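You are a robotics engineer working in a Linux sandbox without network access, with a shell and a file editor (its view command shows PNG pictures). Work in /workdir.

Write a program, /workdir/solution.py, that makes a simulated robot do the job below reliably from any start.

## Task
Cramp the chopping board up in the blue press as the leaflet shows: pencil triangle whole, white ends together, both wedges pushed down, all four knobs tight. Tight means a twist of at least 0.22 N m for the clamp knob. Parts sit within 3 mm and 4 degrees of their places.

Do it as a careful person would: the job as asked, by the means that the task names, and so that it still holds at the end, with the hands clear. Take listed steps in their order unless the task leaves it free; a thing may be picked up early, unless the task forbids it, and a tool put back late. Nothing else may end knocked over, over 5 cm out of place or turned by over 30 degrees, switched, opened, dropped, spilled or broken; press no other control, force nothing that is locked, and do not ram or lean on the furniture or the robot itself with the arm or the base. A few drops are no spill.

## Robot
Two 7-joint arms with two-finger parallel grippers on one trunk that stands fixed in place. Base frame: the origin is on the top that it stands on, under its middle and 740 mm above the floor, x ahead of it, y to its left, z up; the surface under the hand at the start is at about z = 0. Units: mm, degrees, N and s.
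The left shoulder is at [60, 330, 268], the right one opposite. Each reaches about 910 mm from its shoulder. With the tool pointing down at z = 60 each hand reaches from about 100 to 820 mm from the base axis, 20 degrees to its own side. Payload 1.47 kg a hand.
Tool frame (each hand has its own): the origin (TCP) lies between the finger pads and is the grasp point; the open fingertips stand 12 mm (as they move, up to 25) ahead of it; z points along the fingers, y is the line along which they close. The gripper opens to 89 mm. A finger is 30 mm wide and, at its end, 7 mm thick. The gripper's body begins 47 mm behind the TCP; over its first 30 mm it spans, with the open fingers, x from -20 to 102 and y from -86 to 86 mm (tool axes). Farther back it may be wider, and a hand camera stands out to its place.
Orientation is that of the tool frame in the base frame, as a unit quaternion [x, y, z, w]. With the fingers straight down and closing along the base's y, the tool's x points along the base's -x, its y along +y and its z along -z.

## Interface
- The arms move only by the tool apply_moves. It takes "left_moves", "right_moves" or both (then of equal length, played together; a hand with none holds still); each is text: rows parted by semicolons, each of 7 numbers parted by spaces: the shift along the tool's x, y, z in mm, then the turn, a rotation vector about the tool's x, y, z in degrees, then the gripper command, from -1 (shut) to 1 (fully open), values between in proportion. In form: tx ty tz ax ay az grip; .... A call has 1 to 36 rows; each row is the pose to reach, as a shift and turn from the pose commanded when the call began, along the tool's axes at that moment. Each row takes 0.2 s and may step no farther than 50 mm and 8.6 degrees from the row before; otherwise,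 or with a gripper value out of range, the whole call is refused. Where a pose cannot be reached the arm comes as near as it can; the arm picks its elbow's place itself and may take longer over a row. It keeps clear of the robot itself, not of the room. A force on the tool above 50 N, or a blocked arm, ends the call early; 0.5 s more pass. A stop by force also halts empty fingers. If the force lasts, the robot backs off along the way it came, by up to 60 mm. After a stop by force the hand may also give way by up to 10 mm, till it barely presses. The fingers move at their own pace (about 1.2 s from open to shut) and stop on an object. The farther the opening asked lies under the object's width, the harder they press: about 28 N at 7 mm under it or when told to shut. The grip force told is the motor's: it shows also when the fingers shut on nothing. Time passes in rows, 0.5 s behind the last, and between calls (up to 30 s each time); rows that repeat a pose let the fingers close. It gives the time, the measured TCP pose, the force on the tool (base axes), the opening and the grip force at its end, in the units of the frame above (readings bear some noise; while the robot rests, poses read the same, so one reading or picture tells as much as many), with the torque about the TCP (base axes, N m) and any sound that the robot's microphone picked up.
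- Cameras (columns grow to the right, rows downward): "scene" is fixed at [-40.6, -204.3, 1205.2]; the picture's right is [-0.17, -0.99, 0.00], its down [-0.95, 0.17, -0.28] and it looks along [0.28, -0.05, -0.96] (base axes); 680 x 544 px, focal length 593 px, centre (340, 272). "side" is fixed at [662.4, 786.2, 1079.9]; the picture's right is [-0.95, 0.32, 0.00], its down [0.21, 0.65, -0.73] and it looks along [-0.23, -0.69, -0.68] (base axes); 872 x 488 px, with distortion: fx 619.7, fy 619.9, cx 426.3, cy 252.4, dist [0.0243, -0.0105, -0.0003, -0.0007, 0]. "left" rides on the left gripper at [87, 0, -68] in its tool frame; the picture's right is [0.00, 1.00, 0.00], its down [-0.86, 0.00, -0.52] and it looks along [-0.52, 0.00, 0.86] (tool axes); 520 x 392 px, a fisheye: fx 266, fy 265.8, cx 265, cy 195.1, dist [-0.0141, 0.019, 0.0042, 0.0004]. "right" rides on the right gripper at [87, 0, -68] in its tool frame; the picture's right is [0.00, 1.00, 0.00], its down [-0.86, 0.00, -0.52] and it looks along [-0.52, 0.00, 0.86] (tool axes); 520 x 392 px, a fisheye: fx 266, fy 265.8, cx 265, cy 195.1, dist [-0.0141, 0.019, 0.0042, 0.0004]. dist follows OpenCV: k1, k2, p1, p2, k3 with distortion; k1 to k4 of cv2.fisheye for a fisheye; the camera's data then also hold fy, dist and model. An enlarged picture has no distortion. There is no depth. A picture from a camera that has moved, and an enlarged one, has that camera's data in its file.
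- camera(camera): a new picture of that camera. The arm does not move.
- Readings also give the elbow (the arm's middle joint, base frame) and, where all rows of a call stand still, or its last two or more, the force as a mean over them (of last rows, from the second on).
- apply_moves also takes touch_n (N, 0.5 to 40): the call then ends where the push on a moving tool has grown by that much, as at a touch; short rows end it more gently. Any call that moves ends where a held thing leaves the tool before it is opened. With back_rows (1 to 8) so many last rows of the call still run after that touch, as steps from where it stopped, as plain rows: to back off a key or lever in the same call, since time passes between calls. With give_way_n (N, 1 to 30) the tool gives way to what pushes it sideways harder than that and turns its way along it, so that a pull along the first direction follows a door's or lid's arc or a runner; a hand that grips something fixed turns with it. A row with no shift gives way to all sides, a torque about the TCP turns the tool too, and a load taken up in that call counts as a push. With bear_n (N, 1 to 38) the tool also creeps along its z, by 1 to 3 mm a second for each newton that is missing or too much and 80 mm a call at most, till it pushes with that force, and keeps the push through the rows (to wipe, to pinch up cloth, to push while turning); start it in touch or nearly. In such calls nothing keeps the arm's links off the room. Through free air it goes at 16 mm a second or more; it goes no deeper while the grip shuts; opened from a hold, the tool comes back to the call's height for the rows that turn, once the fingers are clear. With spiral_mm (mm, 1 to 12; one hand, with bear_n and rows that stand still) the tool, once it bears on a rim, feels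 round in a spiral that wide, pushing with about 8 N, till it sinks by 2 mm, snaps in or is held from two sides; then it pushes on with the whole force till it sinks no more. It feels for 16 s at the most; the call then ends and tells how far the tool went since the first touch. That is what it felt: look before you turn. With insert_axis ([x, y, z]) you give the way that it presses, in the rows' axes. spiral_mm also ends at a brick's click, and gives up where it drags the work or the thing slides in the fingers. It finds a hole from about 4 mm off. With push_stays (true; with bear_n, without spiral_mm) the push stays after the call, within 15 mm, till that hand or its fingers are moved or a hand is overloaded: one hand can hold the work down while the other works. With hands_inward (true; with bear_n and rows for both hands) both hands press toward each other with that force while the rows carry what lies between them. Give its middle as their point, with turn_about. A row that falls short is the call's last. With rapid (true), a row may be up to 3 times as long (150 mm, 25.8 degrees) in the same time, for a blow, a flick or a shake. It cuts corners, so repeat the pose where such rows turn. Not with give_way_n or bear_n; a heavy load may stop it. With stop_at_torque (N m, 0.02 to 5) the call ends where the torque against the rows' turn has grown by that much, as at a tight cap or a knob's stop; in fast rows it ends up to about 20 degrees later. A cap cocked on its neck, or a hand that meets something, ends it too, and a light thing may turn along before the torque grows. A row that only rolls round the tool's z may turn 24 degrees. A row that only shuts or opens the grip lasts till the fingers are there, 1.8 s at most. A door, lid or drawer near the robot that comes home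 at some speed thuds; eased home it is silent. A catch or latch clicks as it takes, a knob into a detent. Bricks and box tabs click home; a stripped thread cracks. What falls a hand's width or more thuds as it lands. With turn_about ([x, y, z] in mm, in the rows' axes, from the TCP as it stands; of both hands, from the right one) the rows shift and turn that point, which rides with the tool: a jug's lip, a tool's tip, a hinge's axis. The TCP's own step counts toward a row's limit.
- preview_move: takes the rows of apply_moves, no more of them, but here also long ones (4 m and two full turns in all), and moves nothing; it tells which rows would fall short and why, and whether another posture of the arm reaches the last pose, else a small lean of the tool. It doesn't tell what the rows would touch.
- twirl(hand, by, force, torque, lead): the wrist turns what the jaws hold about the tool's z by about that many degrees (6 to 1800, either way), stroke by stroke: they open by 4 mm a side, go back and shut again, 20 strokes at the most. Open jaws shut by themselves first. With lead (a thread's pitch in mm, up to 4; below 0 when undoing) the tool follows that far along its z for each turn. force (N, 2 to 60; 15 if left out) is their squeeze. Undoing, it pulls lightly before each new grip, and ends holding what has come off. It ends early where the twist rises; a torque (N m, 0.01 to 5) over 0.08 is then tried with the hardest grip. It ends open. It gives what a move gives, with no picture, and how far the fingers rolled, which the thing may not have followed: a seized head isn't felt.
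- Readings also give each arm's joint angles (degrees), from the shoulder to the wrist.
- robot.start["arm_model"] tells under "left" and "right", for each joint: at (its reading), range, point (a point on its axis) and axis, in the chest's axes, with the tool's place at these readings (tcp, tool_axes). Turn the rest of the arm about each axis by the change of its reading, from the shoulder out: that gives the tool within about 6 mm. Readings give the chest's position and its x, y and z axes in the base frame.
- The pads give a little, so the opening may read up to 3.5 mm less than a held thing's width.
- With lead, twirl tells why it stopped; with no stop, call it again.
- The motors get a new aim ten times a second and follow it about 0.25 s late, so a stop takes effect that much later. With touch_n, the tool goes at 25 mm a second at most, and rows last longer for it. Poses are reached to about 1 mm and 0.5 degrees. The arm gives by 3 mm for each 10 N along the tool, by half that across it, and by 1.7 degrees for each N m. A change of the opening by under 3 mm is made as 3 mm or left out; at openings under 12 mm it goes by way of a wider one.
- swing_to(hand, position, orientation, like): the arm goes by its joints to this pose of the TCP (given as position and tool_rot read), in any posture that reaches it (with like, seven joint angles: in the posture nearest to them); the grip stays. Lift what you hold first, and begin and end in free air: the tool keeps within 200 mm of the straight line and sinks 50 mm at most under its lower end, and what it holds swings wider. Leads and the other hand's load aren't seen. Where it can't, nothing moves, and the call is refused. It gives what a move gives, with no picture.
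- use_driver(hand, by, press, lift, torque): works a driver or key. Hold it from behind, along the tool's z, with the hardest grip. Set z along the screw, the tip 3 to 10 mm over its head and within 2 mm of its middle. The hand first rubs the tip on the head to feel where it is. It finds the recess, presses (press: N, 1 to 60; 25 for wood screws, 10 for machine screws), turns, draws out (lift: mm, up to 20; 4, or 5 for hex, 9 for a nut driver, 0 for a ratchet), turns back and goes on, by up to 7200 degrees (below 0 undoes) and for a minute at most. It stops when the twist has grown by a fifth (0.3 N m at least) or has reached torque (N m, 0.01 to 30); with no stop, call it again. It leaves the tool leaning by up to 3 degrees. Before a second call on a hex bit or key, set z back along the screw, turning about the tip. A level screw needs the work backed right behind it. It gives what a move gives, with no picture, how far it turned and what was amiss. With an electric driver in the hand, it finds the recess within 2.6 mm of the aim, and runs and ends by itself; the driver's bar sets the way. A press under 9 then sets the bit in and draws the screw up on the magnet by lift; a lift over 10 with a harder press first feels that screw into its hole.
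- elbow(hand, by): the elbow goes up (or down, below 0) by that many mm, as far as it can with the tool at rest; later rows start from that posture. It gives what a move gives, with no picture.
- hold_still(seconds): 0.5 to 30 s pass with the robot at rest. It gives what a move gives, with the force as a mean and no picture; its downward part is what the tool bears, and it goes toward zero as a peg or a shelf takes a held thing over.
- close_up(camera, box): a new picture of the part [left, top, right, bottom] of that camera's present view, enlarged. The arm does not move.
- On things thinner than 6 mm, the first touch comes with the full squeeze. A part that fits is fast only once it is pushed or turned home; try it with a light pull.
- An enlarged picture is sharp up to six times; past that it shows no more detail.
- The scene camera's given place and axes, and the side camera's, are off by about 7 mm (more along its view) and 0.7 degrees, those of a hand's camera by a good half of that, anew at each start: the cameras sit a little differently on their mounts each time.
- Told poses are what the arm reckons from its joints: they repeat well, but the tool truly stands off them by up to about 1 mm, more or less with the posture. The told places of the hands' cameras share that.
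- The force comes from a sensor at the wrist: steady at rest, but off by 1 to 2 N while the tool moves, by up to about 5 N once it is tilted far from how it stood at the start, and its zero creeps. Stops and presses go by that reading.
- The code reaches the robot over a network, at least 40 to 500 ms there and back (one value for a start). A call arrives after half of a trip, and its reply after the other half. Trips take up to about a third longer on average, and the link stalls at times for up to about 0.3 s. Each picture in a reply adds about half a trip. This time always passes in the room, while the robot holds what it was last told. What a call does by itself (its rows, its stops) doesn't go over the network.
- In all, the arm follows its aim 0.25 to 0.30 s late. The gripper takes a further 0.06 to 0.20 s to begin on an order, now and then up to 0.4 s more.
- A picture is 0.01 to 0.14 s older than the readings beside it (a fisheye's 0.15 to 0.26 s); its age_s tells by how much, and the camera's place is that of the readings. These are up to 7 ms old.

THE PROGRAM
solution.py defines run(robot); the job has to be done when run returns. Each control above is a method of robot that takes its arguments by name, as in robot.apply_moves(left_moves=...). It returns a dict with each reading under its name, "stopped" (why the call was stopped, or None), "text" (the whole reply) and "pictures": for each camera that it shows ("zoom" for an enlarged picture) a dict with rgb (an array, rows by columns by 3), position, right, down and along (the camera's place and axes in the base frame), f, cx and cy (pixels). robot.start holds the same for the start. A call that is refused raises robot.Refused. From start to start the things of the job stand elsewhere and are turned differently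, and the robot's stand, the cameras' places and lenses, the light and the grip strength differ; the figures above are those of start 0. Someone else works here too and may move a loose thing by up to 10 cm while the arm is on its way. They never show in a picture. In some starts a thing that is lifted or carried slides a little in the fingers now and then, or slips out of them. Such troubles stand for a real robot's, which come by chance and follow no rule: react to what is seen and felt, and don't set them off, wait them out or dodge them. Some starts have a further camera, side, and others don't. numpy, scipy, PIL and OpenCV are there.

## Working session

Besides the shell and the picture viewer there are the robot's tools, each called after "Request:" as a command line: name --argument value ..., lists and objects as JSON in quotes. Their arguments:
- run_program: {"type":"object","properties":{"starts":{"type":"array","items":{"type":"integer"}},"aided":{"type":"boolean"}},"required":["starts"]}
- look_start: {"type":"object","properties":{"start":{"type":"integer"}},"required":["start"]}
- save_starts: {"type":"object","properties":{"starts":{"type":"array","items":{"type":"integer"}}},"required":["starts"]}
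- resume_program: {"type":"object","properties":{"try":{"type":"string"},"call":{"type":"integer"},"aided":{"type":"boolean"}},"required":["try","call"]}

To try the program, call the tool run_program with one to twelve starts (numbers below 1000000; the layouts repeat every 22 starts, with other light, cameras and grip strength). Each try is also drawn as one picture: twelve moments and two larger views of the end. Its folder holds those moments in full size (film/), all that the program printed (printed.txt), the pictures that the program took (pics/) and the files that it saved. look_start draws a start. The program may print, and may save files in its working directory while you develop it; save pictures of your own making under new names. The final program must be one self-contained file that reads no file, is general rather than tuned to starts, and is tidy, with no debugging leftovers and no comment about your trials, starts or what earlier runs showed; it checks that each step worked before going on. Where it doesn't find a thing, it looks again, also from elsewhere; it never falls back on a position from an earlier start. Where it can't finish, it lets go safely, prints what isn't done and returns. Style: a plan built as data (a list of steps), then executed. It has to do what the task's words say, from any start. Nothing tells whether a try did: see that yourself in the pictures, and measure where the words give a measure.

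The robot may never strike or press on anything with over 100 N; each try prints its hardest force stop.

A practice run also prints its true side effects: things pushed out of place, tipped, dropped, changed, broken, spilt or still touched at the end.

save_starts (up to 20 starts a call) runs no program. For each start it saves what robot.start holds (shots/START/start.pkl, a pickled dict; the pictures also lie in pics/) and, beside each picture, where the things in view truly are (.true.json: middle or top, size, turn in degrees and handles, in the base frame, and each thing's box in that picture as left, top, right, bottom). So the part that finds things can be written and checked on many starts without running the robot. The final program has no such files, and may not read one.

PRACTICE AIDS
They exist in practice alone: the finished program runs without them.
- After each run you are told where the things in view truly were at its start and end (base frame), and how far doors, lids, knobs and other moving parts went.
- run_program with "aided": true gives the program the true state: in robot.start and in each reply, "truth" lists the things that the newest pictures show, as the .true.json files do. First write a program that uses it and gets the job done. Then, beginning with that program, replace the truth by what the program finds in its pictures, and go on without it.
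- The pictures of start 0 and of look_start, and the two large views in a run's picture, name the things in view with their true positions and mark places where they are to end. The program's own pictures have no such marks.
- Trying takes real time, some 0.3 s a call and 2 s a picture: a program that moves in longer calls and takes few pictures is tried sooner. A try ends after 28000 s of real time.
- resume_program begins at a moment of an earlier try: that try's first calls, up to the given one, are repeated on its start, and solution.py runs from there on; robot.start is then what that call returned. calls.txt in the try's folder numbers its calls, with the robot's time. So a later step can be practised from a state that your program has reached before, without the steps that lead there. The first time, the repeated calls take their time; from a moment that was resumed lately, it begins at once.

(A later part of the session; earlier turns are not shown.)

```bash
cd /workdir && cat src/c_bench.py
```

```text
# ---------------------------------------------------------------- the bench

WHOLE_AREA = ((0, 800), (-1000, 450))
GOOD_FIT = 0.52


def around(point, reach):
    return tuple((value - reach, value + reach) for value in point[:2])


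class Bench:
    """Where the press, the leaflet, the rack and the parts are, as far as they have been seen."""

    def __init__(self):
        self.press = Thing("press", "press", PRESS)
        self.leaflet = Thing("leaflet", "leaflet", LEAFLET)
        self.rack = Thing("rack", "rack", RACK)
        self.staves = [Thing(f"stave {k + 1}", "stave", shape) for k, shape in enumerate(STAVES)]
        self.parts = self.staves + [
            Thing(kind, kind, shape) for kind, shape, count in
            (("strip", STRIP, 2), ("wedge", WEDGE, 2), ("bar", BAR, 2), ("knob", KNOB, 4)) for _ in range(count)]
        self.border = None

    def things(self, without=None):
        return [thing for thing in [self.press, self.leaflet, self.rack] + COLUMNS + self.parts
                if thing.at is not None and thing is not without]

    def near(self, at, reach, without=None):
        return [thing for thing in self.things(without)
                if norm(thing.at[:2, 3] - at[:2, 3]) < reach + thing.shape.radius]

    def find_press(self, views):
        image = plan_view("press", views, WHOLE_AREA, 20)
        score, x, y, yaw = spot(image, WHOLE_AREA, rectangle(*PRESS.size[:2]), np.arange(-90, 90, 2), 1, (99, 99))[0]
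        if score < 0.5:
            raise Trouble("the press is not in sight")
        self.press.at, _ = settle(PRESS, flat(x, y, 0, yaw) @ flat(-7.5), views, (9, 7, 5, 3, 2))

    def find_leaflet(self, views):
        foot = [((3, 25), (-205, 205), 1.0), ((-25, -3), (-205, 205), -0.6),
                ((-5, 8), (220, 240), -0.2), ((-5, 8), (-240, -220), -0.2)]
        image = plan_view("leaflet", views, WHOLE_AREA, 0, [self.press])
        score, x, y, yaw = spot(image, WHOLE_AREA, foot, np.arange(-60, 61, 2), 1, (99, 99))[0]
        if score < 0.3:
            raise Trouble("the leaflet is not in sight")
        self.leaflet.at, _ = settle(SHEET, flat(x, y, 0, yaw), views, (9, 7, 5, 3, 2))

    def find_rack(self, views):
        slots = [((-24, 24), (side * 17.5, side * 27.5), 0.5) for side in (-1, 1)]
        teeth = [((-24, 24), (-15, 15), -0.5), ((-24, 24), (30, 41), -0.25), ((-24, 24), (-41, -30), -0.25)]
        pattern = [(xs, sorted(ys), weight) for xs, ys, weight in slots + teeth]
        image = plan_view("rack", views, WHOLE_AREA, 28, [self.press, self.leaflet])
        best = GOOD_FIT
        for score, x, y, yaw in spot(image, WHOLE_AREA, pattern, np.arange(0, 180, 10), 4, (30, 30)):
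            at, fit = settle(RACK, flat(x, y, 0, yaw), views, (3, 2, 1.5))
            if score > 0.3 and fit.support > best:
                best, self.rack.at = fit.support, at

    def judge(self, part, at, views, spans=(5, 3, 2, 1.5), free=False):
        """Fits the part near that pose; returns a score, the pose, and the share of it that is in sight."""
        blockers = self.near(at, part.shape.radius + 120, part)
        at, fit = settle(part.shape, at, views, spans, blockers, free)
        score = fit.support * ramp(likeness(part.kind, part.shape, at, views, blockers) or 0, 0, 0.8)
        better = by_holes(at, views) if part.kind == "bar" and abs(at[2, 2]) > 0.9999 else at
        return (0.3 * score, at, fit.seen) if better is None else (score, better, fit.seen)

    def fits_in(self, part, at):
        core = moved(at, 0.5 * part.shape.points)
        return clearance(core, self.near(at, part.shape.radius, part), 1) > 0

    def recognise(self, staves, at, views):
        """Tells by its pencil marks which of the staves lies there, and which way round."""
        scores = pencil_match(at, views)
        k, way = np.unravel_index(scores.argmax(), scores.shape)
        stave = self.staves[k] if scores.max() > 0.65 and self.staves[k] in staves else None
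        return stave, at @ flat(yaw=180 * way)

    def sightings(self, parts, views, area):
        """Places where one of these parts of a kind may be standing on the bench, as (score, part, pose)."""
        first = parts[0]
        length, width, height = first.shape.size
        long, resting = length > 100, flat(z=-first.shape.corners[:, 2].min())
        width = 40 if len(parts) > 1 and first.kind == "stave" else width + 2
        image = plan_view(first.kind, views, area, (0.9 if long else 0.75) * height, [self.press, self.leaflet])
        peaks = spot(image, area, rectangle(max(length, 28), width), np.arange(0, 180, 3 if long else 30),
                     2 + sum(part.kind == first.kind for part in self.parts), (max(0.6 * length, 33), max(0.8 * width, 20)))
        found = []
        for (score, x, y, yaw), turn in itertools.product(peaks, range(0, 180, 45) if first.kind == "wedge" else [0]):
            part, at = first, flat(x, y, 0, yaw + turn) @ resting
            if score < 0.25 or not self.fits_in(part, at):
                continue
            if first.kind == "stave":
                part, at = self.recognise(parts, settle(STAVES[2], at, views, (5, 3))[0], views)
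            if part:
                score, at, seen = self.judge(part, at, views, (7, 5, 3, 2, 1.5))
                found.append((score * ramp(seen, 0.2, 0.6), part, at))
        return sorted(found, key=lambda sighting: -sighting[0])

    def find_parts(self, parts, views, area):
        """Looks for those of the parts that are missing, standing on the bench as usual."""
        for kind in dict.fromkeys(part.kind for part in parts):
            missing = [part for part in parts if part.kind == kind and part.at is None]
            for score, seen_part, at in self.sightings(missing, views, area) if missing else ():
                part = next((part for part in missing if part.at is None and part.shape is seen_part.shape), None)
                if score > GOOD_FIT and part and self.fits_in(part, at):
                    part.at = at

    def find_fallen(self, part, views, area):
        """Poses that a part may have, however it lies, as (score, pose) with the likeliest first."""
        found, middle = [], flat(*np.mean(area, axis=1))
        guesses = hunt(part, views, area, self.near(middle, np.ptp(area, axis=1).max(), part))
        if part.last_seen is not None and norm((part.last_seen - self.press.at)[:2, 3]) < 200:
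            guesses += [(raised(part.last_seen, height - part.last_seen[2, 3]), True) for height in range(52, 100, 7)]
        for at, leans in guesses:
            score, at, seen = self.judge(part, at, views, (3, 2, 1.5, 1), leans)
            if part.kind == "stave":
                faces = sorted((at, at @ FLIPPED), key=lambda face: face[2, 2])
                stave, at = next((known for known in (self.recognise(self.staves, face, views) for face in faces)
                                  if known[0]), (part, faces[0]))
                score *= stave is part
            if self.fits_in(part, at):
                found.append((score * ramp(seen, 0.2, 0.6) - 0.06 * leans, at))
        return sorted(found, key=lambda sighting: -sighting[0])

    def refresh(self, view):
        """Follows the loose parts that this view shows well; one that is gone is sought nearby."""
        gone = []
        for part in self.parts:
            if part.at is not None and part.place is None and norm(part.at[:3, 3] - view.at[:3, 3]) < 400:
                score, at, seen = self.judge(part, part.at, [view])
                for slide in (-30, -15, 15, 30) if seen > 0.75 and score < 0.88 and part.kind in ("stave", "strip") else ():
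                    other = self.judge(part, part.at @ flat(slide), [view])
                    if other[0] > score + 0.05 and other[2] > 0.75:
                        score, at, seen = other
                if seen > 0.75 and score > GOOD_FIT:
                    part.at = at
                elif seen > 0.6 and score < 0.8 * GOOD_FIT:
                    gone.append(part)
        for part in gone:
            part.lose()
        for part in gone:
            self.find_parts([part], [view], around(part.last_seen[:3, 3], 130 + part.shape.radius))

    def mark_border(self):
        """Notes the part of the bench that the things take up: anywhere in it a part can be put down."""
        corners = [moved(thing.at, thing.shape.corners)[:, :2] for thing in self.parts + [self.press] if thing.at is not None]
        self.border = cv2.convexHull(np.float32(np.concatenate(corners)))

    def inside(self, point):
        """How far the point lies within the border."""
        return cv2.pointPolygonTest(self.border, (float(point[0]), float(point[1])), True)

    def free_places(self, part, resting, room):
        """Poses of the part, resting so on the bench with that much room around it, the nearest first."""
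        points = np.stack(np.meshgrid(*(np.arange(*span, 25) for span in WHOLE_AREA)), -1).reshape(-1, 2)
        for x, y in points[np.argsort(norm(points - part.last_seen[:2, 3], axis=1))]:
            things = self.near(flat(x, y), part.shape.radius + room, part)
            if self.inside((x, y)) > 25 and clearance(np.array([(x, y, 8)]), things, room + 8) >= room + 8:
                for yaw in range(0, 360, 45 if room > 20 else 15):
                    at = flat(x, y, 0, yaw) @ resting
                    if (min(map(self.inside, moved(at, part.shape.corners))) > 0
                            and clearance(moved(at, part.shape.points), things, room) >= room):
                        yield at
```

```bash
cd /workdir && sed -n 1,380p src/e_job.py
```

```text
# ---------------------------------------------------------------- grasping

Grasp = namedtuple("Grasp", "score tool opening width at")
Style = namedtuple("Style", "offset leeway depth turns")
STYLES = {"stave": Style(20, 40, 13, (0,)), "strip": Style(10, 60, 12, (0, 180)), "bar": Style(0, 20, 14, (0, 180)),
          "wedge": Style(0, 0, 18, (0, 180)), "knob": Style(0, 3, 13, tuple(range(0, 360, 15)))}
PAD = np.array([(x, 0, z) for x in np.arange(-13.5, 14, 3) for z in np.arange(-28.5, 0, 3)])
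PLAYS = ((10, 0), (6, 0), (6, 3), (6, -3), (3.5, 0), (4, 2), (4, -2), (2, 0))
ON_END, ON_EDGE = ([turned(**{axis: angle}) for angle in (90, -90)] for axis in "yx")
TOPPLING = [turned(x=angle) for angle in (42, -42, 138, -138)]
# How a part can be put down: so that it ends upright, one turning move away from that, or two.
WAYS_DOWN = {"stave": ([np.eye(4)] + TOPPLING[:2], ON_END, ON_EDGE + [FLIPPED]),
             "strip": ([np.eye(4), FLIPPED], ON_END, ON_EDGE),
             "bar": ([np.eye(4), FLIPPED] + TOPPLING, [], ON_EDGE),
             "wedge": ([np.eye(4)], [turned(y=90 - WEDGE_SLOPE), turned(y=WEDGE_SLOPE - 90)] + ON_EDGE, [FLIPPED]),
             "knob": ([np.eye(4)], ON_END + [turned(y=64), turned(y=-64)], [FLIPPED])}


def finger_room(tool, opening, things):
    points, fingers = hand_points(tool, opening), gripper(opening).fingers
    corners = [moved(inv(tool) @ thing.at, thing.shape.corners) for thing in things]
    return min([clearance(points, things, 8), 3 * points[:, 2].min()] + [fingers.distance(c).min() for c in corners])


def roomiest(options, things):
    """The best grasp that has room, from options of (cost, tool, width, the part's pose)."""
    best = None
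    trials = [(min(play - abs(shift), 6) - option[0], play, shift, option) for option in options for play, shift in PLAYS]
    for bound, play, shift, (cost, tool, width, at) in sorted(trials, key=lambda trial: -trial[0]):
        if best and bound <= best.score:
            break
        way_in = tool, backed(tool, 45), raised(backed(tool, 45), max(CARRY_HEIGHT - 40 - tool[2, 3], 0))
        room = min(finger_room(near @ flat(y=shift), width + 2 * play, things) for near in way_in)
        score = min(bound, room - 0.5 - cost)
        if room > 0.8 and (best is None or score > best.score):
            best = Grasp(score, tool @ flat(y=shift), width + 2 * play, width, at)
    return best


def best_grasp(arm, part, depth=None, pitch=0):
    """The best grasp from above with which a part that is about upright can be put in the press."""
    style, (_, width, height) = STYLES[part.kind], part.shape.size
    depth, options = depth or style.depth, []
    offsets = np.unique(np.linspace(-1, 1, 9 if style.leeway > 5 else 3) * style.leeway)
    for turn, offset, shallower in itertools.product(style.turns, offsets, (0, depth - 5.5)):
        at, tips = part.at @ flat(yaw=turn), depth - shallower - 0.13 * abs(pitch) - height / 2
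        tool = backed(at @ DOWN @ pose((style.offset + offset, 0, tips), (0, pitch, 0)), fingertip(width))
        if tilt_of(at) < 30 and arm.reaches(tool) and arm.reaches(raised(tool, CARRY_HEIGHT - tool[2, 3])):
            cost = 0.8 * abs(offset) / max(style.leeway, 1) + 0.4 * shallower + 0.002 * abs(arm.polar(tool)[3])
            options.append((cost, tool, width, at))
    return roomiest(options, arm.obstacles(part))


def waists(part):
    """Where fingers can close on a part: its pose, a frame in it whose y is the closing line, and its width there."""
    at, size = part.at, part.shape.size
    if part.kind == "knob":
        heading = np.degrees(np.arctan2(at[2, 1], at[2, 0]))
        turns = range(0, 180, 30) if abs(at[2, 2]) > 0.9 else [0]
        return [(at @ flat(yaw=heading + turn), flat(z=6.5), size[1]) for turn in turns]
    if part.kind == "wedge":
        return [(at, flat(z=18), size[1]), (at, flat(z=18, yaw=90), 17.5)]
    return [(at, flat(share * size[0]) @ turned(x=roll), size[1 + roll // 90])
            for share in (0, 0.15, -0.15, 0.3, -0.3) for roll in (0, 90)]


def ways_down(part, hold, width):
    """How a part that is held so can rest on the bench, each with the number of turning moves that it leaves to do."""
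    for moves, rests in enumerate(WAYS_DOWN[part.kind]):
        for rest in rests:
            resting = raised(rest, -moved(rest, part.shape.corners)[:, 2].min())
            tool = resting @ inv(hold)
            if tilt_of(tool @ DOWN) < 62 and hand_points(tool, width)[:, 2].min() > 1:
                yield moves, resting


def come_to_rest(part, at):
    """Notes where a part ends up that is let go at that pose: a long one that leans topples over its lowest edge."""
    part.put(at)
    if part.shape.radius > 50 and 30 < tilt_of(part.at) < 60:
        corners = moved(part.at, part.shape.corners)
        edge = flat(*corners[np.argsort(corners[:, 2])[:2]].mean(0))
        part.at = edge @ flat(yaw=yaw_of(part.at)) @ turned(*-turn_of(part.at)) @ inv(edge) @ part.at


def loose_grasps(arm, part, most_moves=2):
    """Grasps at any slant that serve to put a part down again, as (moves left, grasp, resting), the best first."""
    groups, things = {}, arm.obstacles(part)
    for (at, waist, width), sign in itertools.product(waists(part), (1, -1)):
        frame = at @ waist
        across = sign * frame[:3, 1]
        down = unit(across[2] * across - (0, 0, 1))
        frame[:3, :3] = np.array([np.cross(across, down), across, down]).T
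        for pitch, aside, depth in itertools.product((0, *range(15, 56, 10), *range(-55, -14, 10)),
                                                     (0,) if part.shape.radius > 50 else (0, -8, 8), range(-6, 10, 3)):
            tips = frame @ turned(y=pitch) @ flat(aside, 0, depth)
            tool = backed(tips, fingertip(width))
            if tilt_of(tool @ DOWN) > 60 or not arm.reaches(tool):
                continue
            hold = inv(tool) @ at
            covered = 9 * (part.distance(moved(tips, PAD + (0, width / 2 - 1.5, 0))) < 0).sum()
            if (covered > 60 and GRIPPER_BODY.distance(moved(hold, part.shape.points)).min() > 5
                    and finger_room(tool, width, things) > 1.5):
                for moves, resting in ways_down(part, hold, width):
                    lean = max(tilt_of(tool @ DOWN), tilt_of(resting @ inv(hold) @ DOWN))
                    cost = 0.05 * lean + 0.03 * abs(waist[0, 3]) + 0.05 * abs(aside) + max(260 - covered, 0) / 80
                    groups.setdefault((moves, tuple(resting.ravel()), sign), []).append((cost, tool, width, at))
    found = [(moves, roomiest(options, things), np.reshape(resting, (4, 4)))
             for (moves, resting, _), options in groups.items() if moves <= most_moves]
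    return sorted((way for way in found if way[1]), key=lambda way: 7.5 * way[0] - way[1].score)


def pick_up(arm, part, grasp):
    arm.opening = grasp.opening
    arm.travel(arm.clear_of(grasp.tool))
    arm.grip(grasp.opening)
    if arm.feel(grasp.tool, 5, 5) and norm(arm.tool[:3, 3] - grasp.tool[:3, 3]) > 3:
        part.lose()
        raise Trouble(f"a finger met something beside the {part.name}")
    arm.grip(0)
    hold = inv(arm.tool) @ grasp.at
    hold[:3, :3], hold[1, 3] = (inv(grasp.tool) @ grasp.at)[:3, :3], 0
    if part.kind == "strip" and abs(arm.width + grasp.width - part.shape.size[1:].sum()) < 0.8:
        part.put(part.at @ turned(x=90))
        raise Trouble("the strip lies on another side than it seemed to")
    part.at, part.last_seen = None, grasp.at
    if not -2.5 < arm.width - grasp.width < 1.3:
        raise Trouble(f"the fingers did not close on the {part.name} as they should")
    arm.held, arm.hold, arm.held_width = part, hold, arm.width
    arm.lift(12)


def set_down(arm, at):
    part = arm.held
    arm.travel(arm.clear_of(arm.carrying(at)))
    arm.feel(arm.carrying(raised(at, -4)), 3, 1.5)
    arm.let_go(12)
    come_to_rest(part, at)
    arm.move(arm.clear_of(arm.tool), 15)


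# ---------------------------------------------------------------- the job

SURVEY = {"left": [(520, -30), (340, -30), (340, 220), (520, 220)],
          "right": [(340, -780), (520, -780), (520, -530), (340, -560), (440, -280)]}
SURVEY_HEIGHT = 430.0
THREAD_TOP, THREAD_PITCH = 79.5, 1.25
SEATING, TIGHT = 0.09, 0.32
OUTWARD_CREEP = 0.8


class Job:
    """The two arms at the bench, and the skills that the plan's steps use."""

    def __init__(self, robot):
        self.bench = Bench()
        self.arms = {side: Arm(robot, side, self.bench) for side in ARM_BASES}
        self.arm, self.part = self.arms["right"], None

    @property
    def press(self):
        return self.bench.press.at

    def use(self, side):
        """That arm, with the other one out of its way."""
        for arm in self.arms.values():
            if arm.side != side:
                arm.park()
        return self.arms[side]

    # -- finding things

    def overview(self, arm, yaw=0):
        arm.opening, views = WIDE_OPEN, []
        for x, y in SURVEY[arm.side]:
            arm.travel(arm.viewpoint(x, y, SURVEY_HEIGHT, yaw, 25))
            views.append(arm.look())
        return views

    def survey(self):
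        bench = self.bench
        views = {}
        for side, arm in self.arms.items():
            views[side] = self.overview(self.use(side))
            arm.eye.learn_tint(views[side])
        all_views = views["left"] + views["right"]
        bench.find_press(all_views)
        bench.find_leaflet(all_views)
        for side, over in (("left", (50, 130, 200)), ("right", (30, 0, 190))):
            arm = self.use(side)
            radius, bearing, height = arm.polar(bench.press.at @ flat(*over))[:3]
            for twist in (-120, 0, 120):
                arm.travel(arm.from_polar(radius, bearing, height, twist, 0, 0))
                views[side].append(arm.look())
            bench.press.at, fit = calibrate(arm.eye, views[side], bench.press.at)
            if fit.support < 0.7:
                raise Trouble(f"the {side} camera does not see the press well")
        bench.find_leaflet(all_views)
        bench.find_rack(all_views)
        bench.find_parts(bench.parts, all_views, WHOLE_AREA)
        bench.mark_border()

    def nearest_arm(self, point):
        """The right arm, unless that point is far from it and nearer to the left one."""
        return self.use(min(("right", "left"), key=lambda side: max(norm(point[:2] - ARM_BASES[side]), 700)))

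    def search_near(self, part, point):
        """Looks round that point for the part, however it lies, and then once more from closer by."""
        views = []
        for height, reach, first in ((320, 170, 0), (170 + 0.7 * part.shape.radius, 30, 60)):
            arm = self.nearest_arm(point)
            for bearing in np.radians(first + np.array([0, 120, 240])):
                views.append(arm.look_at(point + 85 * np.array([np.cos(bearing), np.sin(bearing), 0]), 0, height))
                self.bench.refresh(views[-1])
            found = self.bench.find_fallen(part, views, around(point, reach + part.shape.radius))
            if not found or found[0][0] < 0.8 * GOOD_FIT:
                return False
            point = found[0][1][:3, 3]
        part.put(found[0][1])
        return True

    def search(self, part):
        """Looks for a part that is not where it was: close by first, then over the whole bench."""
        bench = self.bench
        if part.last_seen is not None and self.search_near(part, part.last_seen[:3, 3]):
            return
        views = [view for side in self.arms for view in self.overview(self.use(side), 20)]
        bench.find_parts(bench.parts, views, WHOLE_AREA)
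        if part.at is not None:
            return
        tried = []
        for _, at in bench.find_fallen(part, views, WHOLE_AREA):
            if len(tried) < 3 and all(norm(at[:3, 3] - point) > 100 for point in tried):
                tried.append(at[:3, 3])
                if self.search_near(part, tried[-1]):
                    return
        raise Trouble(f"the {part.name} is not to be found")

    def locate(self, arm, part, yaw):
        """Takes a close look at the part and its neighbours; tells whether it is still there."""
        before = part.at
        height = max(230, 0.95 * part.shape.size[0]) + max(part.top() - 60, 0)
        self.bench.refresh(self.use(arm.side).look_at(part.at[:3, 3], yaw, height))
        return part.at is not None and norm(part.at[:3, 3] - before[:3, 3]) < 15

    # -- fetching parts

    def choose(self, name, **grasping):
        """The step's part: the loose one of that name that is easiest to take. One that is lost is looked for."""
        def trouble(part):
            if part.at is None:
                return 1e6
            grasp = best_grasp(self.arm, part, **grasping)
            return norm(part.at[:2, 3] - self.arm.base) + (3000 if grasp is None else 200 * max(3 - grasp.score, 0))
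        if self.part is None:
            self.part = min((part for part in self.bench.parts if part.name == name and part.place is None), key=trouble)
        if self.part.at is None:
            self.search(self.part)
        return self.part

    def fetch(self, name, **grasping):
        """Takes a part up in the right hand; one that it can't take is first moved or turned."""
        arm = self.arm
        for _ in range(8):
            part = self.choose(name, **grasping)
            grasp = best_grasp(arm, part, **grasping)
            if grasp is None:
                self.rearrange(part, grasping)
            elif self.locate(arm, part, yaw_of(grasp.tool)) and (grasp := best_grasp(arm, part, **grasping)):
                return pick_up(arm, part, grasp)
        raise Trouble(f"the {name} can't be taken hold of")

    def spare_place(self, arm, part, hold, resting, moves, grasping):
        """A free place where the arm can put the part down so, and from which the right hand can go on with it."""
        def serves(at, room):
            there = Thing(part.name, part.kind, part.shape)
            come_to_rest(there, at)
            if moves:
                return any(grasp.score > 0.5 for _, grasp, _ in loose_grasps(self.arm, there, moves - 1))
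            grasp = best_grasp(self.arm, there, **grasping)
            return grasp and grasp.score > min(room / 8, 4.5) and self.arm.reaches(raised(grasp.tool, 170))

        def reachable(at):
            tool = at @ inv(hold)
            handy = 370 < self.arm.polar(at)[0] < 540 and norm((at - part.last_seen)[:2, 3]) > 45
            return ((handy or not moves) and arm.reaches(tool) and arm.reaches(raised(tool, 140))
                    and arm.room(raised(tool, 25), 12, hold, part) >= 12
                    and finger_room(raised(tool, 3), opening, things) >= 3)
        lying, opening = part.at, np.ptp(moved(hold, part.shape.corners)[:, 1]) + 14
        part.lose()
        things = self.bench.things()
        places = ((at, room) for room in (60, 36, 12) for at in self.bench.free_places(part, resting, room) if reachable(at))
        place = next((at for at, room in itertools.islice(places, 60 if moves else None) if serves(at, room)), None)
        part.at = lying
        return place

    def rearrange(self, part, grasping):
        """Moves a part to a better place, and turns it toward upright as far as one grasp allows."""
        def plan(arms):
            ways = [(7.5 * moves - grasp.score + 3 * rank, arm, moves, grasp, resting)
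                    for rank, arm in enumerate(arms) for moves, grasp, resting in loose_grasps(arm, part)[:8]]
            for _, arm, moves, grasp, resting in sorted(ways, key=lambda way: way[0]):
                place = self.spare_place(arm, part, inv(grasp.tool) @ grasp.at, resting, moves, grasping)
                if place is not None:
                    return arm, grasp, place
        move = plan(sorted(self.arms.values(), key=lambda arm: norm(part.at[:2, 3] - arm.base) - 150 * arm.handed))
        arm = move[0] if move else self.nearest_arm(part.at[:3, 3])
        if not self.locate(arm, part, yaw_of(part.at)):
            return
        if move is None:
            self.loosen(part)
        elif move := plan([arm]):
            pick_up(arm, part, move[1])
            set_down(arm, move[2])

    def drag(self, arm, part, way):
        """Slides a part by that way, with the shut fingertips pressed on its top."""
        middle = np.array(part.at[:3, 3])
        line = middle + np.outer(np.arange(40), (0, 0, 1))
        tips = flat(*line[part.distance(line) < 0][-1], yaw_of(part.at)) @ DOWN
        arm.opening = 0
        tools = (backed(tips @ flat(yaw=turn) @ turned(y=pitch), fingertip(0))
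                 for pitch in (0, 20, -20) for turn in (0, 180, 90, -90))
        tool = next((tool for tool in tools if arm.reaches(tool) and arm.reaches(flat(*way) @ tool)
                     and arm.room(raised(tool, 12), 4) >= 4), None)
        if tool is None:
            raise Trouble(f"the {part.name} is out of reach")
        arm.travel(raised(tool, 25))
        arm.grip(0)
        arm.feel(raised(tool, -8), 2, 1.5)
        arm.bear(7)
        arm.follow(arm.line(arm.tool, flat(*way) @ arm.tool, 2), bear_n=7)
        arm.lift(30)
        part.at = flat(*way) @ part.at

    def loosen(self, part):
        """Drags a part that leaves the fingers no room to where it has the most."""
        arm, things, lying = self.nearest_arm(part.at[:3, 3]), self.bench.things(part), part.at
        core = moved(lying, part.shape.points * (1 - 3 / part.shape.size))
        core = core[core[:, 2] > core[:, 2].min() + 4]

        def gain(way):
            part.at = flat(*way) @ lying
            if (min(clearance(core + share * way, things, 1) for share in np.linspace(0.2, 1, 6)) <= 0
                    or self.bench.inside(part.at[:2, 3]) < min(self.bench.inside(lying[:2, 3]), 0)):
                return -100
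            grasp = best_grasp(arm, part)
            return (clearance(core + way, things) - 0.05 * norm(way) + 10 * (arm.polar(part.at)[0] > 230)
                    + (20 + 2 * grasp.score if grasp else 0))
        way = max((flat(yaw=yaw_of(lying) + turn)[:3, 0] * length
                   for turn in range(0, 360, 45) for length in (12, 25, 50, 90, 140)), key=gain)
        part.at = lying
        self.drag(arm, part, way)
        part.lose()

    def put_aside(self, arm):
        """Puts the held part down, to be looked at afresh: it may not have sat in the fingers as it seemed to."""
        part = arm.held
        places = (self.spare_place(arm, part, arm.hold, resting, moves, {})
                  for moves, resting in ways_down(part, arm.hold, arm.width))
        set_down(arm, next((place for place in places if place is not None), part.last_seen))
        part.lose()

    def recover(self):
        """After trouble, gets both hands empty and clear of the work."""
        for arm in self.arms.values():
            if not (attempt(arm.retreat) or attempt(arm.retreat)) and arm.tool[2, 3] > CARRY_HEIGHT:
                arm.unwind(arm.high_pose())
            if arm.held:
                self.put_aside(arm)

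    # -- checking

    def in_press(self, at):
        return inv(self.press) @ at

    def offset(self, part, place):
        """How far the part is from its place: along the press's x, y and z, and by which angle."""
        at = self.in_press(part.at)
        turns = (0,) if part.kind == "stave" else (0, 180)
```

```bash
cd /workdir && sed -n 381,743p src/e_job.py
```

```text
        return *(at - place)[:3, 3], min(norm(turn_of(inv(place) @ at @ flat(yaw=turn))) for turn in turns)

    def lies_near(self, part, place, leeway):
        return (np.abs(self.offset(part, place)) < leeway).all()

    def inspect(self, part, place, least=0.6):
        """Looks how a part in the press lies; if it does not show well, then also from other sides."""
        at, height = self.press @ place, max(260, 0.8 * part.shape.size[0])
        blockers = self.bench.near(at, part.shape.radius, part)
        for aside, turn in ((0, 90), (-45, 60), (45, 120)):
            view = self.use("right").look_at(moved(at, (0, aside, 0)), yaw_of(at) + turn, height)
            fits = [settle(part.shape, at @ flat(*shift), [view], (4, 3, 2, 1.5), blockers)
                    for shift in ((0, 0), (0, -4), (0, -9), (0, 6), (-7, 0), (-15, 0), (7, 0))]
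            part.at, fit = max(fits, key=lambda found: found[1].support + 0.04 * (found is fits[0]))
            if fit.support > least:
                return
        part.lose()
        raise Trouble(f"the {part.name} is not seen at its place")

    def done(self, part, place):
        part.place, part.at, self.part = place, self.press @ place, None

    # -- strips and staves

    def lower_onto_rails(self, place, gap, floor):
        """Lays the held part down that far from its place; the fingertips stay above the floor height."""
        arm, part = self.arm, self.arm.held
        back = 4 if part.kind == "stave" else 0
        arm.travel(arm.carrying(self.press @ flat(-back, -gap, 70) @ place))
        arm.check_hold()
        drop = floor - (arm.carrying(place) @ pose((0, 0, fingertip(arm.width))))[2, 3]

        def over(x, y, z):
            return arm.carrying(self.press @ flat(x, y, max(z, drop)) @ place)
        arm.move(over(-back, -max(gap, 4), 27))
        height = arm.held_at()[2, 3] - place[2, 3] + 2 if arm.feel(over(-back, -max(gap, 4), 4), 3) else 4
        if height > max(drop + 5, 13):
            raise Trouble(f"the {part.name} met something above the rails")
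        if back and not arm.feel(over(7, -gap, height), 3, 1):
            raise Trouble(f"the {part.name} did not reach the back fence")
        arm.feel(over(self.in_press(arm.held_at())[0, 3] - 1 if back else 0, -gap, -3), 3, 1.5)
        arm.let_go(3.5)
        arm.lift(45)

    def shove(self, part, place, gap, x):
        """Pushes the part toward the side fence with one fingertip, from that gap to its place."""
        arm, face = self.arm, place[1, 3] - part.shape.size[1] / 2
        start, depth = face - gap - 2.5, place[2, 3] + part.shape.size[2] / 2 - 5
        arm.opening = 80

        def tip_at(y, z):
            return self.press @ flat(x, y, z) @ finger
        for pitch in (0, 8, 15):
            finger = turned(y=pitch) @ turned(x=12) @ DOWN @ pose((0, -arm.opening / 2, -fingertip(arm.opening)))
            if arm.reaches(tip_at(face + 5, depth - 10)):
                break
        arm.travel(tip_at(start, 100), 0)
        arm.move(tip_at(start, 66))
        arm.grip(arm.opening)
        if arm.feel(tip_at(start, depth), 4) and (arm.tool @ inv(finger))[2, 3] > depth + 2:
            raise Trouble(f"the finger did not get behind the {part.name}")
        arm.feel(tip_at(face + 5, depth), 5, 2)
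        reached = self.in_press(arm.tool @ inv(finger))[1, 3]
        part.at = self.press @ flat(y=reached - face) @ place
        arm.follow([tip_at(reached - 2, depth + up) for up in (2, 20, 45)])
        return face - reached

    def lay(self, name, y, depth, gap, floor=0, shoves=(0,)):
        arm, part = self.arm, self.choose(name, depth=depth)
        place = flat(0, y, RAIL_TOP + part.shape.size[2] / 2)
        if self.lies_near(part, place, (25, 30, 1.5, 6)):
            self.drag(self.use("right"), part, (self.press @ flat(y=-1) @ place - part.at)[:3, 3] * (1, 1, 0))
        else:
            self.fetch(name, depth=depth)
            self.lower_onto_rails(place, gap, floor)
        for _ in range(3):
            for x in shoves:
                self.shove(part, place, max(gap, 10), x)
            self.inspect(part, place)
            if self.lies_near(part, place, (2.2, 2.2, 1, 1.5)):
                return self.done(part, place)
            self.drag(arm, part, (self.press @ place - part.at)[:3, 3] * (1, 1, 0))
        raise Trouble(f"the {part.name} does not lie at its place")

    def true_up(self):
        """Looks at each laid stave and strip once more, and slides any whose ends have got out of line."""
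        for part in sorted((part for part in self.bench.parts if part.place is not None), key=lambda part: part.place[1, 3]):
            for _ in range(3):
                self.inspect(part, part.place, 0.35)
                off = self.offset(part, part.place)[0]
                if abs(off) < 2.2:
                    break
                self.drag(self.arm, part, -off * self.press[:3, 0])
            else:
                raise Trouble(f"the {part.name} does not get into line")

    # -- wedges

    def wedge(self, x):
        arm, part = self.arm, self.choose("wedge")
        place = flat(x, -134, 21, -90) @ turned(y=WEDGE_SLOPE) @ flat(z=30)

        def over(height, y=0):
            return arm.carrying(self.press @ flat(y=y) @ place @ flat(z=height))
        self.fetch("wedge")
        arm.travel(over(55))
        arm.check_hold()
        for y in (0, -1.5, 1.5, -3, 3):
            arm.move(over(35, y))
            arm.feel(over(2, y), 4, 2)
            if arm.held_at()[2, 3] < place[2, 3] + 22:
                break
        else:
            raise Trouble("the wedge does not enter the gap")
        arm.press(flat(-OUTWARD_CREEP) @ over(0), 22, 2, -(self.press @ place)[:3, 2])
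        arm.let_go(10)
        arm.lift(40)
        self.done(part, place)

    def on_wedge(self, at, depth, opening):
        """The tool pose with the fingertips that far below the top of a wedge."""
        tools = [backed(at @ flat(z=30 - depth, yaw=turn) @ DOWN, fingertip(opening)) for turn in (0, 180)]
        return min(tools, key=lambda tool: abs(self.arm.polar(tool)[3]))

    def push_down(self, wedge):
        """Presses the wedge home with shut fingers; returns how far it then stands above its place."""
        arm, tool = self.arm, self.on_wedge(self.press @ wedge.place, 0, 0)
        arm.opening = 0
        arm.travel(backed(tool, 30))
        arm.grip(0)
        if not arm.feel(backed(tool, -8), 2, 1.5):
            raise Trouble("the wedge is not felt at its place")
        arm.press(backed(tool, -1), 42, 5, tool[:3, 2])
        height = arm.tool[2, 3] - tool[2, 3]
        arm.lift(25)
        return height

    def slide_wedge(self, wedge, by):
        """Takes a driven wedge by its head and slides it along the gap."""
        arm, tool = self.arm, self.on_wedge(wedge.at, 8, 30)
        arm.opening = 40
        arm.travel(backed(tool, 25))
        arm.grip(40)
        if not arm.feel(tool, 5):
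            arm.grip(0)
            arm.press(flat(*by * self.press[:3, 0]) @ arm.tool, 35, 2, np.sign(by) * self.press[:3, 0])
            arm.grip(40)
        arm.lift(25)

    def seat_wedges(self):
        """Sees that both wedges stand at their places, and presses them home."""
        wedges = [part for part in self.bench.parts if part.kind == "wedge"]
        for wedge in wedges:
            self.push_down(wedge)
            for _ in range(3):
                self.inspect(wedge, wedge.place, 0.35)
                off = self.offset(wedge, wedge.place)[0]
                if abs(off) < 1.7:
                    break
                self.slide_wedge(wedge, -off)
        if max(self.push_down(wedge) for wedge in wedges) > 1.5:
            raise Trouble("a wedge does not go down")

    # -- bars

    def over_studs(self, place):
        """Lowers the held bar over its studs; where it catches on them, it is rubbed to and fro till it goes on."""
        arm, entered = self.arm, STUD_TOP - BOARD_TOP - 6

        def over(height, x=0, y=0):
            return arm.carrying(self.press @ flat(x, aside + y, height) @ place)

        def height():
            return arm.held_at()[2, 3] - place[2, 3]

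        def rub(level, x, y):
            arm.follow([over(level, x * k / 3, y * k / 3) for k in (0, 1, 2, 3, 3, 2, 1, 0, -1, -2, -3, -3, -2, -1, 0)])
        for aside in sorted(np.arange(-5, 6) * 1.7, key=abs):
            arm.travel(over(entered + 16), 0)
            if arm.feel(over(entered), 4, 2):
                rub(height() - 2, 3, 0)
                if arm.feel(over(entered), 4, 2):
                    continue
            rub(entered, 2.5, 0)
            for stroke in ((0, 2.5), (2.5, 0), (0, 3.5), (0, 0)):
                arm.feel(over(-4), 7, 2.5)
                if height() < 4:
                    return
                rub(height() - 2, *stroke)
            break
        arm.move(over(entered + 16), 5)
        raise Trouble("the bar does not go over the studs")

    def bar(self, x, pitch):
        """Puts a bar over its two studs. They set its place lengthwise, where its ends may not show."""
        arm, part = self.arm, self.choose("bar", pitch=pitch)
        place = flat(x, 0, (BOARD_TOP + BAR_TOP) / 2, -90)
        if not self.lies_near(part, place, (5, 6, 4, 2)):
            self.fetch("bar", pitch=pitch)
            self.over_studs(place)
            arm.let_go(10)
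            arm.lift(50)
        self.inspect(part, place)
        if not self.lies_near(part, place, (3, 20, 1, 1)):
            part.lose()
            raise Trouble("the bar does not lie at its place")
        self.done(part, place)

    # -- knobs

    def on_stud(self, x, y, bottom):
        """Tool poses that hold a knob on that stud, as a function of the twist, and how far the twist may go."""
        tool = self.press @ flat(x, y, bottom + 30 - STYLES["knob"].depth + fingertip(35))
        radius, bearing, height = self.arm.polar(tool)[:3]

        def twisted(twist):
            return self.arm.from_polar(radius, bearing, height, twist, 0, 0)
        hand = gripper(45).points
        limit = next(limit for limit in range(150, 0, -10) if all(
            clearance(moved(twisted(twist), hand), COLUMNS + [self.bench.leaflet], 12) >= 12
            for twist in range(-limit, limit + 1, 10)))
        return twisted, limit

    def start_knob(self, x, y):
        self.fetch("knob")
        arm, part = self.arm, self.part
        twisted, limit = self.on_stud(x, y, STUD_TOP)

        def over(height, twist, shift=(0, 0)):
            knob = self.press @ flat(x + shift[0], y + shift[1], STUD_TOP + 15 + height)
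            return arm.carrying(flat(*knob[:3, 3], yaw_of(twisted(twist))))
        arm.travel(over(25, limit))
        arm.check_hold()
        for shift in ((0, 0), (1.5, 0), (-1.5, 0), (0, 1.5), (0, -1.5)):
            arm.travel(over(8, limit, shift))
            if not arm.feel(over(-9, limit, shift), 3, 1.5):
                raise Trouble("the knob does not meet the stud")
            arm.bear(4)
            height = arm.held_at()[2, 3] - STUD_TOP - 15
            arm.follow([over(height, twist, shift) for twist in np.linspace(limit, -limit, 40)[1:]], 0, bear_n=4)
            if arm.feel(raised(arm.tool, 6), 7, 1):
                break
        else:
            raise Trouble("the knob does not take to the thread")
        arm.let_go(10)
        self.done(part, flat(x, y, BAR_TOP + 15))
        part.height = THREAD_TOP - THREAD_PITCH * limit / 180

    def knob_on(self, x, y):
        return next(part for part in self.bench.parts
                    if part.kind == "knob" and part.place is not None and np.allclose(part.place[:2, 3], (x, y)))

    def take_knob(self, knob, twist):
        """Grips a knob on its stud, with the hand twisted so."""
        arm, (twisted, _) = self.arm, self.on_stud(*knob.place[:2, 3], knob.height)
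        if norm(arm.tool[:2, 3] - twisted(0)[:2, 3]) > 6:
            arm.opening = 45
            arm.travel(raised(twisted(twist), 25))
            arm.grip(45)
        else:
            arm.grip(45)
            arm.roll(arm.polar(arm.tool)[3] - twist, 24)
            arm.move(raised(twisted(twist), 3))
        if arm.feel(twisted(twist), 5) and arm.tool[2, 3] > twisted(0)[2, 3] + 3:
            raise Trouble("a finger met the knob's top")
        arm.grip(0)
        if abs(arm.width - 34.5) > 2.5:
            raise Trouble("the knob is not felt on its stud")

    def wind(self, knob, depth, step):
        """Turns a knob in strokes by that depth, down or up; tells whether it met something on the way down."""
        arm, goal = self.arm, knob.height - depth
        limit = self.on_stud(*knob.place[:2, 3], knob.height)[1]
        while abs(knob.height - goal) > 0.03:
            stroke = np.clip(360 * (knob.height - goal) / THREAD_PITCH, -2 * limit, 2 * limit)
            self.take_knob(knob, stroke / 2)
            met = arm.roll(stroke, step, **({"stop_at_torque": SEATING} if depth > 0 else {}))
            if met:
                met = arm.roll(18, 2, stop_at_torque=SEATING)
                stroke = stroke / 2 - arm.polar(arm.tool)[3]
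            knob.height -= THREAD_PITCH * stroke / 360
            if met:
                return True
        return False

    def leave_knob(self):
        self.arm.grip(45)
        self.arm.lift(40)

    def run_down(self, x, y):
        knob = self.knob_on(x, y)
        self.wind(knob, knob.height - BAR_TOP - 0.8, 24)
        self.leave_knob()

    def even_up(self, x):
        """Seats both knobs of a bar so that it lies flat: the first to meet it tips it, and is eased off again."""
        first, second = self.knob_on(x, -STUD_Y), self.knob_on(x, STUD_Y)
        for knob in (first, second):
            if not self.wind(knob, 5, 9):
                raise Trouble("a knob does not meet its bar")
            if knob is first:
                self.wind(first, min(first.height - second.height, 0) / 6 - 0.08, 9)
            self.leave_knob()

    def tighten(self, x, y):
        arm, knob = self.arm, self.knob_on(x, y)
        for _ in range(4):
            self.take_knob(knob, 60)
            twists = [0, 0]
            arm.roll(90, 2.5, stop_at_torque=0.6 * TIGHT)
            while arm.polar(arm.tool)[3] > -60:
                arm.roll(3, 1.5)
                twists.append(arm.moment[2])
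                if np.median(twists[-3:]) > TIGHT or (np.array(twists) > 0.8 * TIGHT).sum() > 12:
                    return self.leave_knob()
        raise Trouble("a knob does not get tight")

    def withdraw(self):
        for arm in self.arms.values():
            if arm.held:
                arm.feel(raised(arm.tool, -arm.tool[2, 3]), 3)
                arm.let_go(14)
                arm.lift(60)
            arm.opening = WIDE_OPEN
            arm.park()


# ---------------------------------------------------------------- the plan

Step = namedtuple("Step", "what skill details")
STUDS = [(x, y) for x in (STUD_X, -STUD_X) for y in (STUD_Y, -STUD_Y)]
PLAN = [
    Step("survey the bench", Job.survey, {}),
    Step("lay a strip at the side fence", Job.lay, dict(name="strip", y=134, depth=12, gap=16.5)),
    *[Step(f"lay stave {k + 1}", Job.lay, dict(name=f"stave {k + 1}", y=STAVE_PLACES[k], depth=13, gap=16.5))
      for k in range(5)],
    Step("lay stave 6", Job.lay, dict(name="stave 6", y=STAVE_PLACES[5], depth=9, gap=10.5, floor=45.5)),
    Step("lay the second strip", Job.lay, dict(name="strip", y=-122, depth=6.5, gap=1, floor=51, shoves=(76, -76))),
    Step("see that the ends are in line", Job.true_up, {}),
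    Step("drive the back wedge", Job.wedge, dict(x=34)),
    Step("drive the front wedge", Job.wedge, dict(x=-34)),
    Step("push both wedges down", Job.seat_wedges, {}),
    Step("put on the back bar", Job.bar, dict(x=STUD_X, pitch=0)),
    Step("put on the front bar", Job.bar, dict(x=-STUD_X, pitch=25)),
    Step("see that the wedges are still home", Job.seat_wedges, {}),
    *[Step(what, skill, dict(x=x, y=y)) for x, y in STUDS
      for what, skill in (("start a knob on its stud", Job.start_knob), ("run the knob down", Job.run_down))],
    *[Step("seat a bar's knobs evenly", Job.even_up, dict(x=x)) for x in (STUD_X, -STUD_X)],
    *[Step("tighten a knob", Job.tighten, dict(x=x, y=y)) for x, y in 2 * STUDS[::-1]],
    Step("take the hands away", Job.withdraw, {}),
]
ATTEMPTS = 8


def run(robot):
    job = Job(robot)
    for number, step in enumerate(PLAN):
        if not any((tries == 0 or attempt(job.recover)) and attempt(step.skill, job, **step.details)
                   for tries in range(ATTEMPTS)):
            attempt(job.withdraw)
            print("Not done:", "; ".join(step.what for step in PLAN[number:]))
            return
    print("The board is cramped up.")
```

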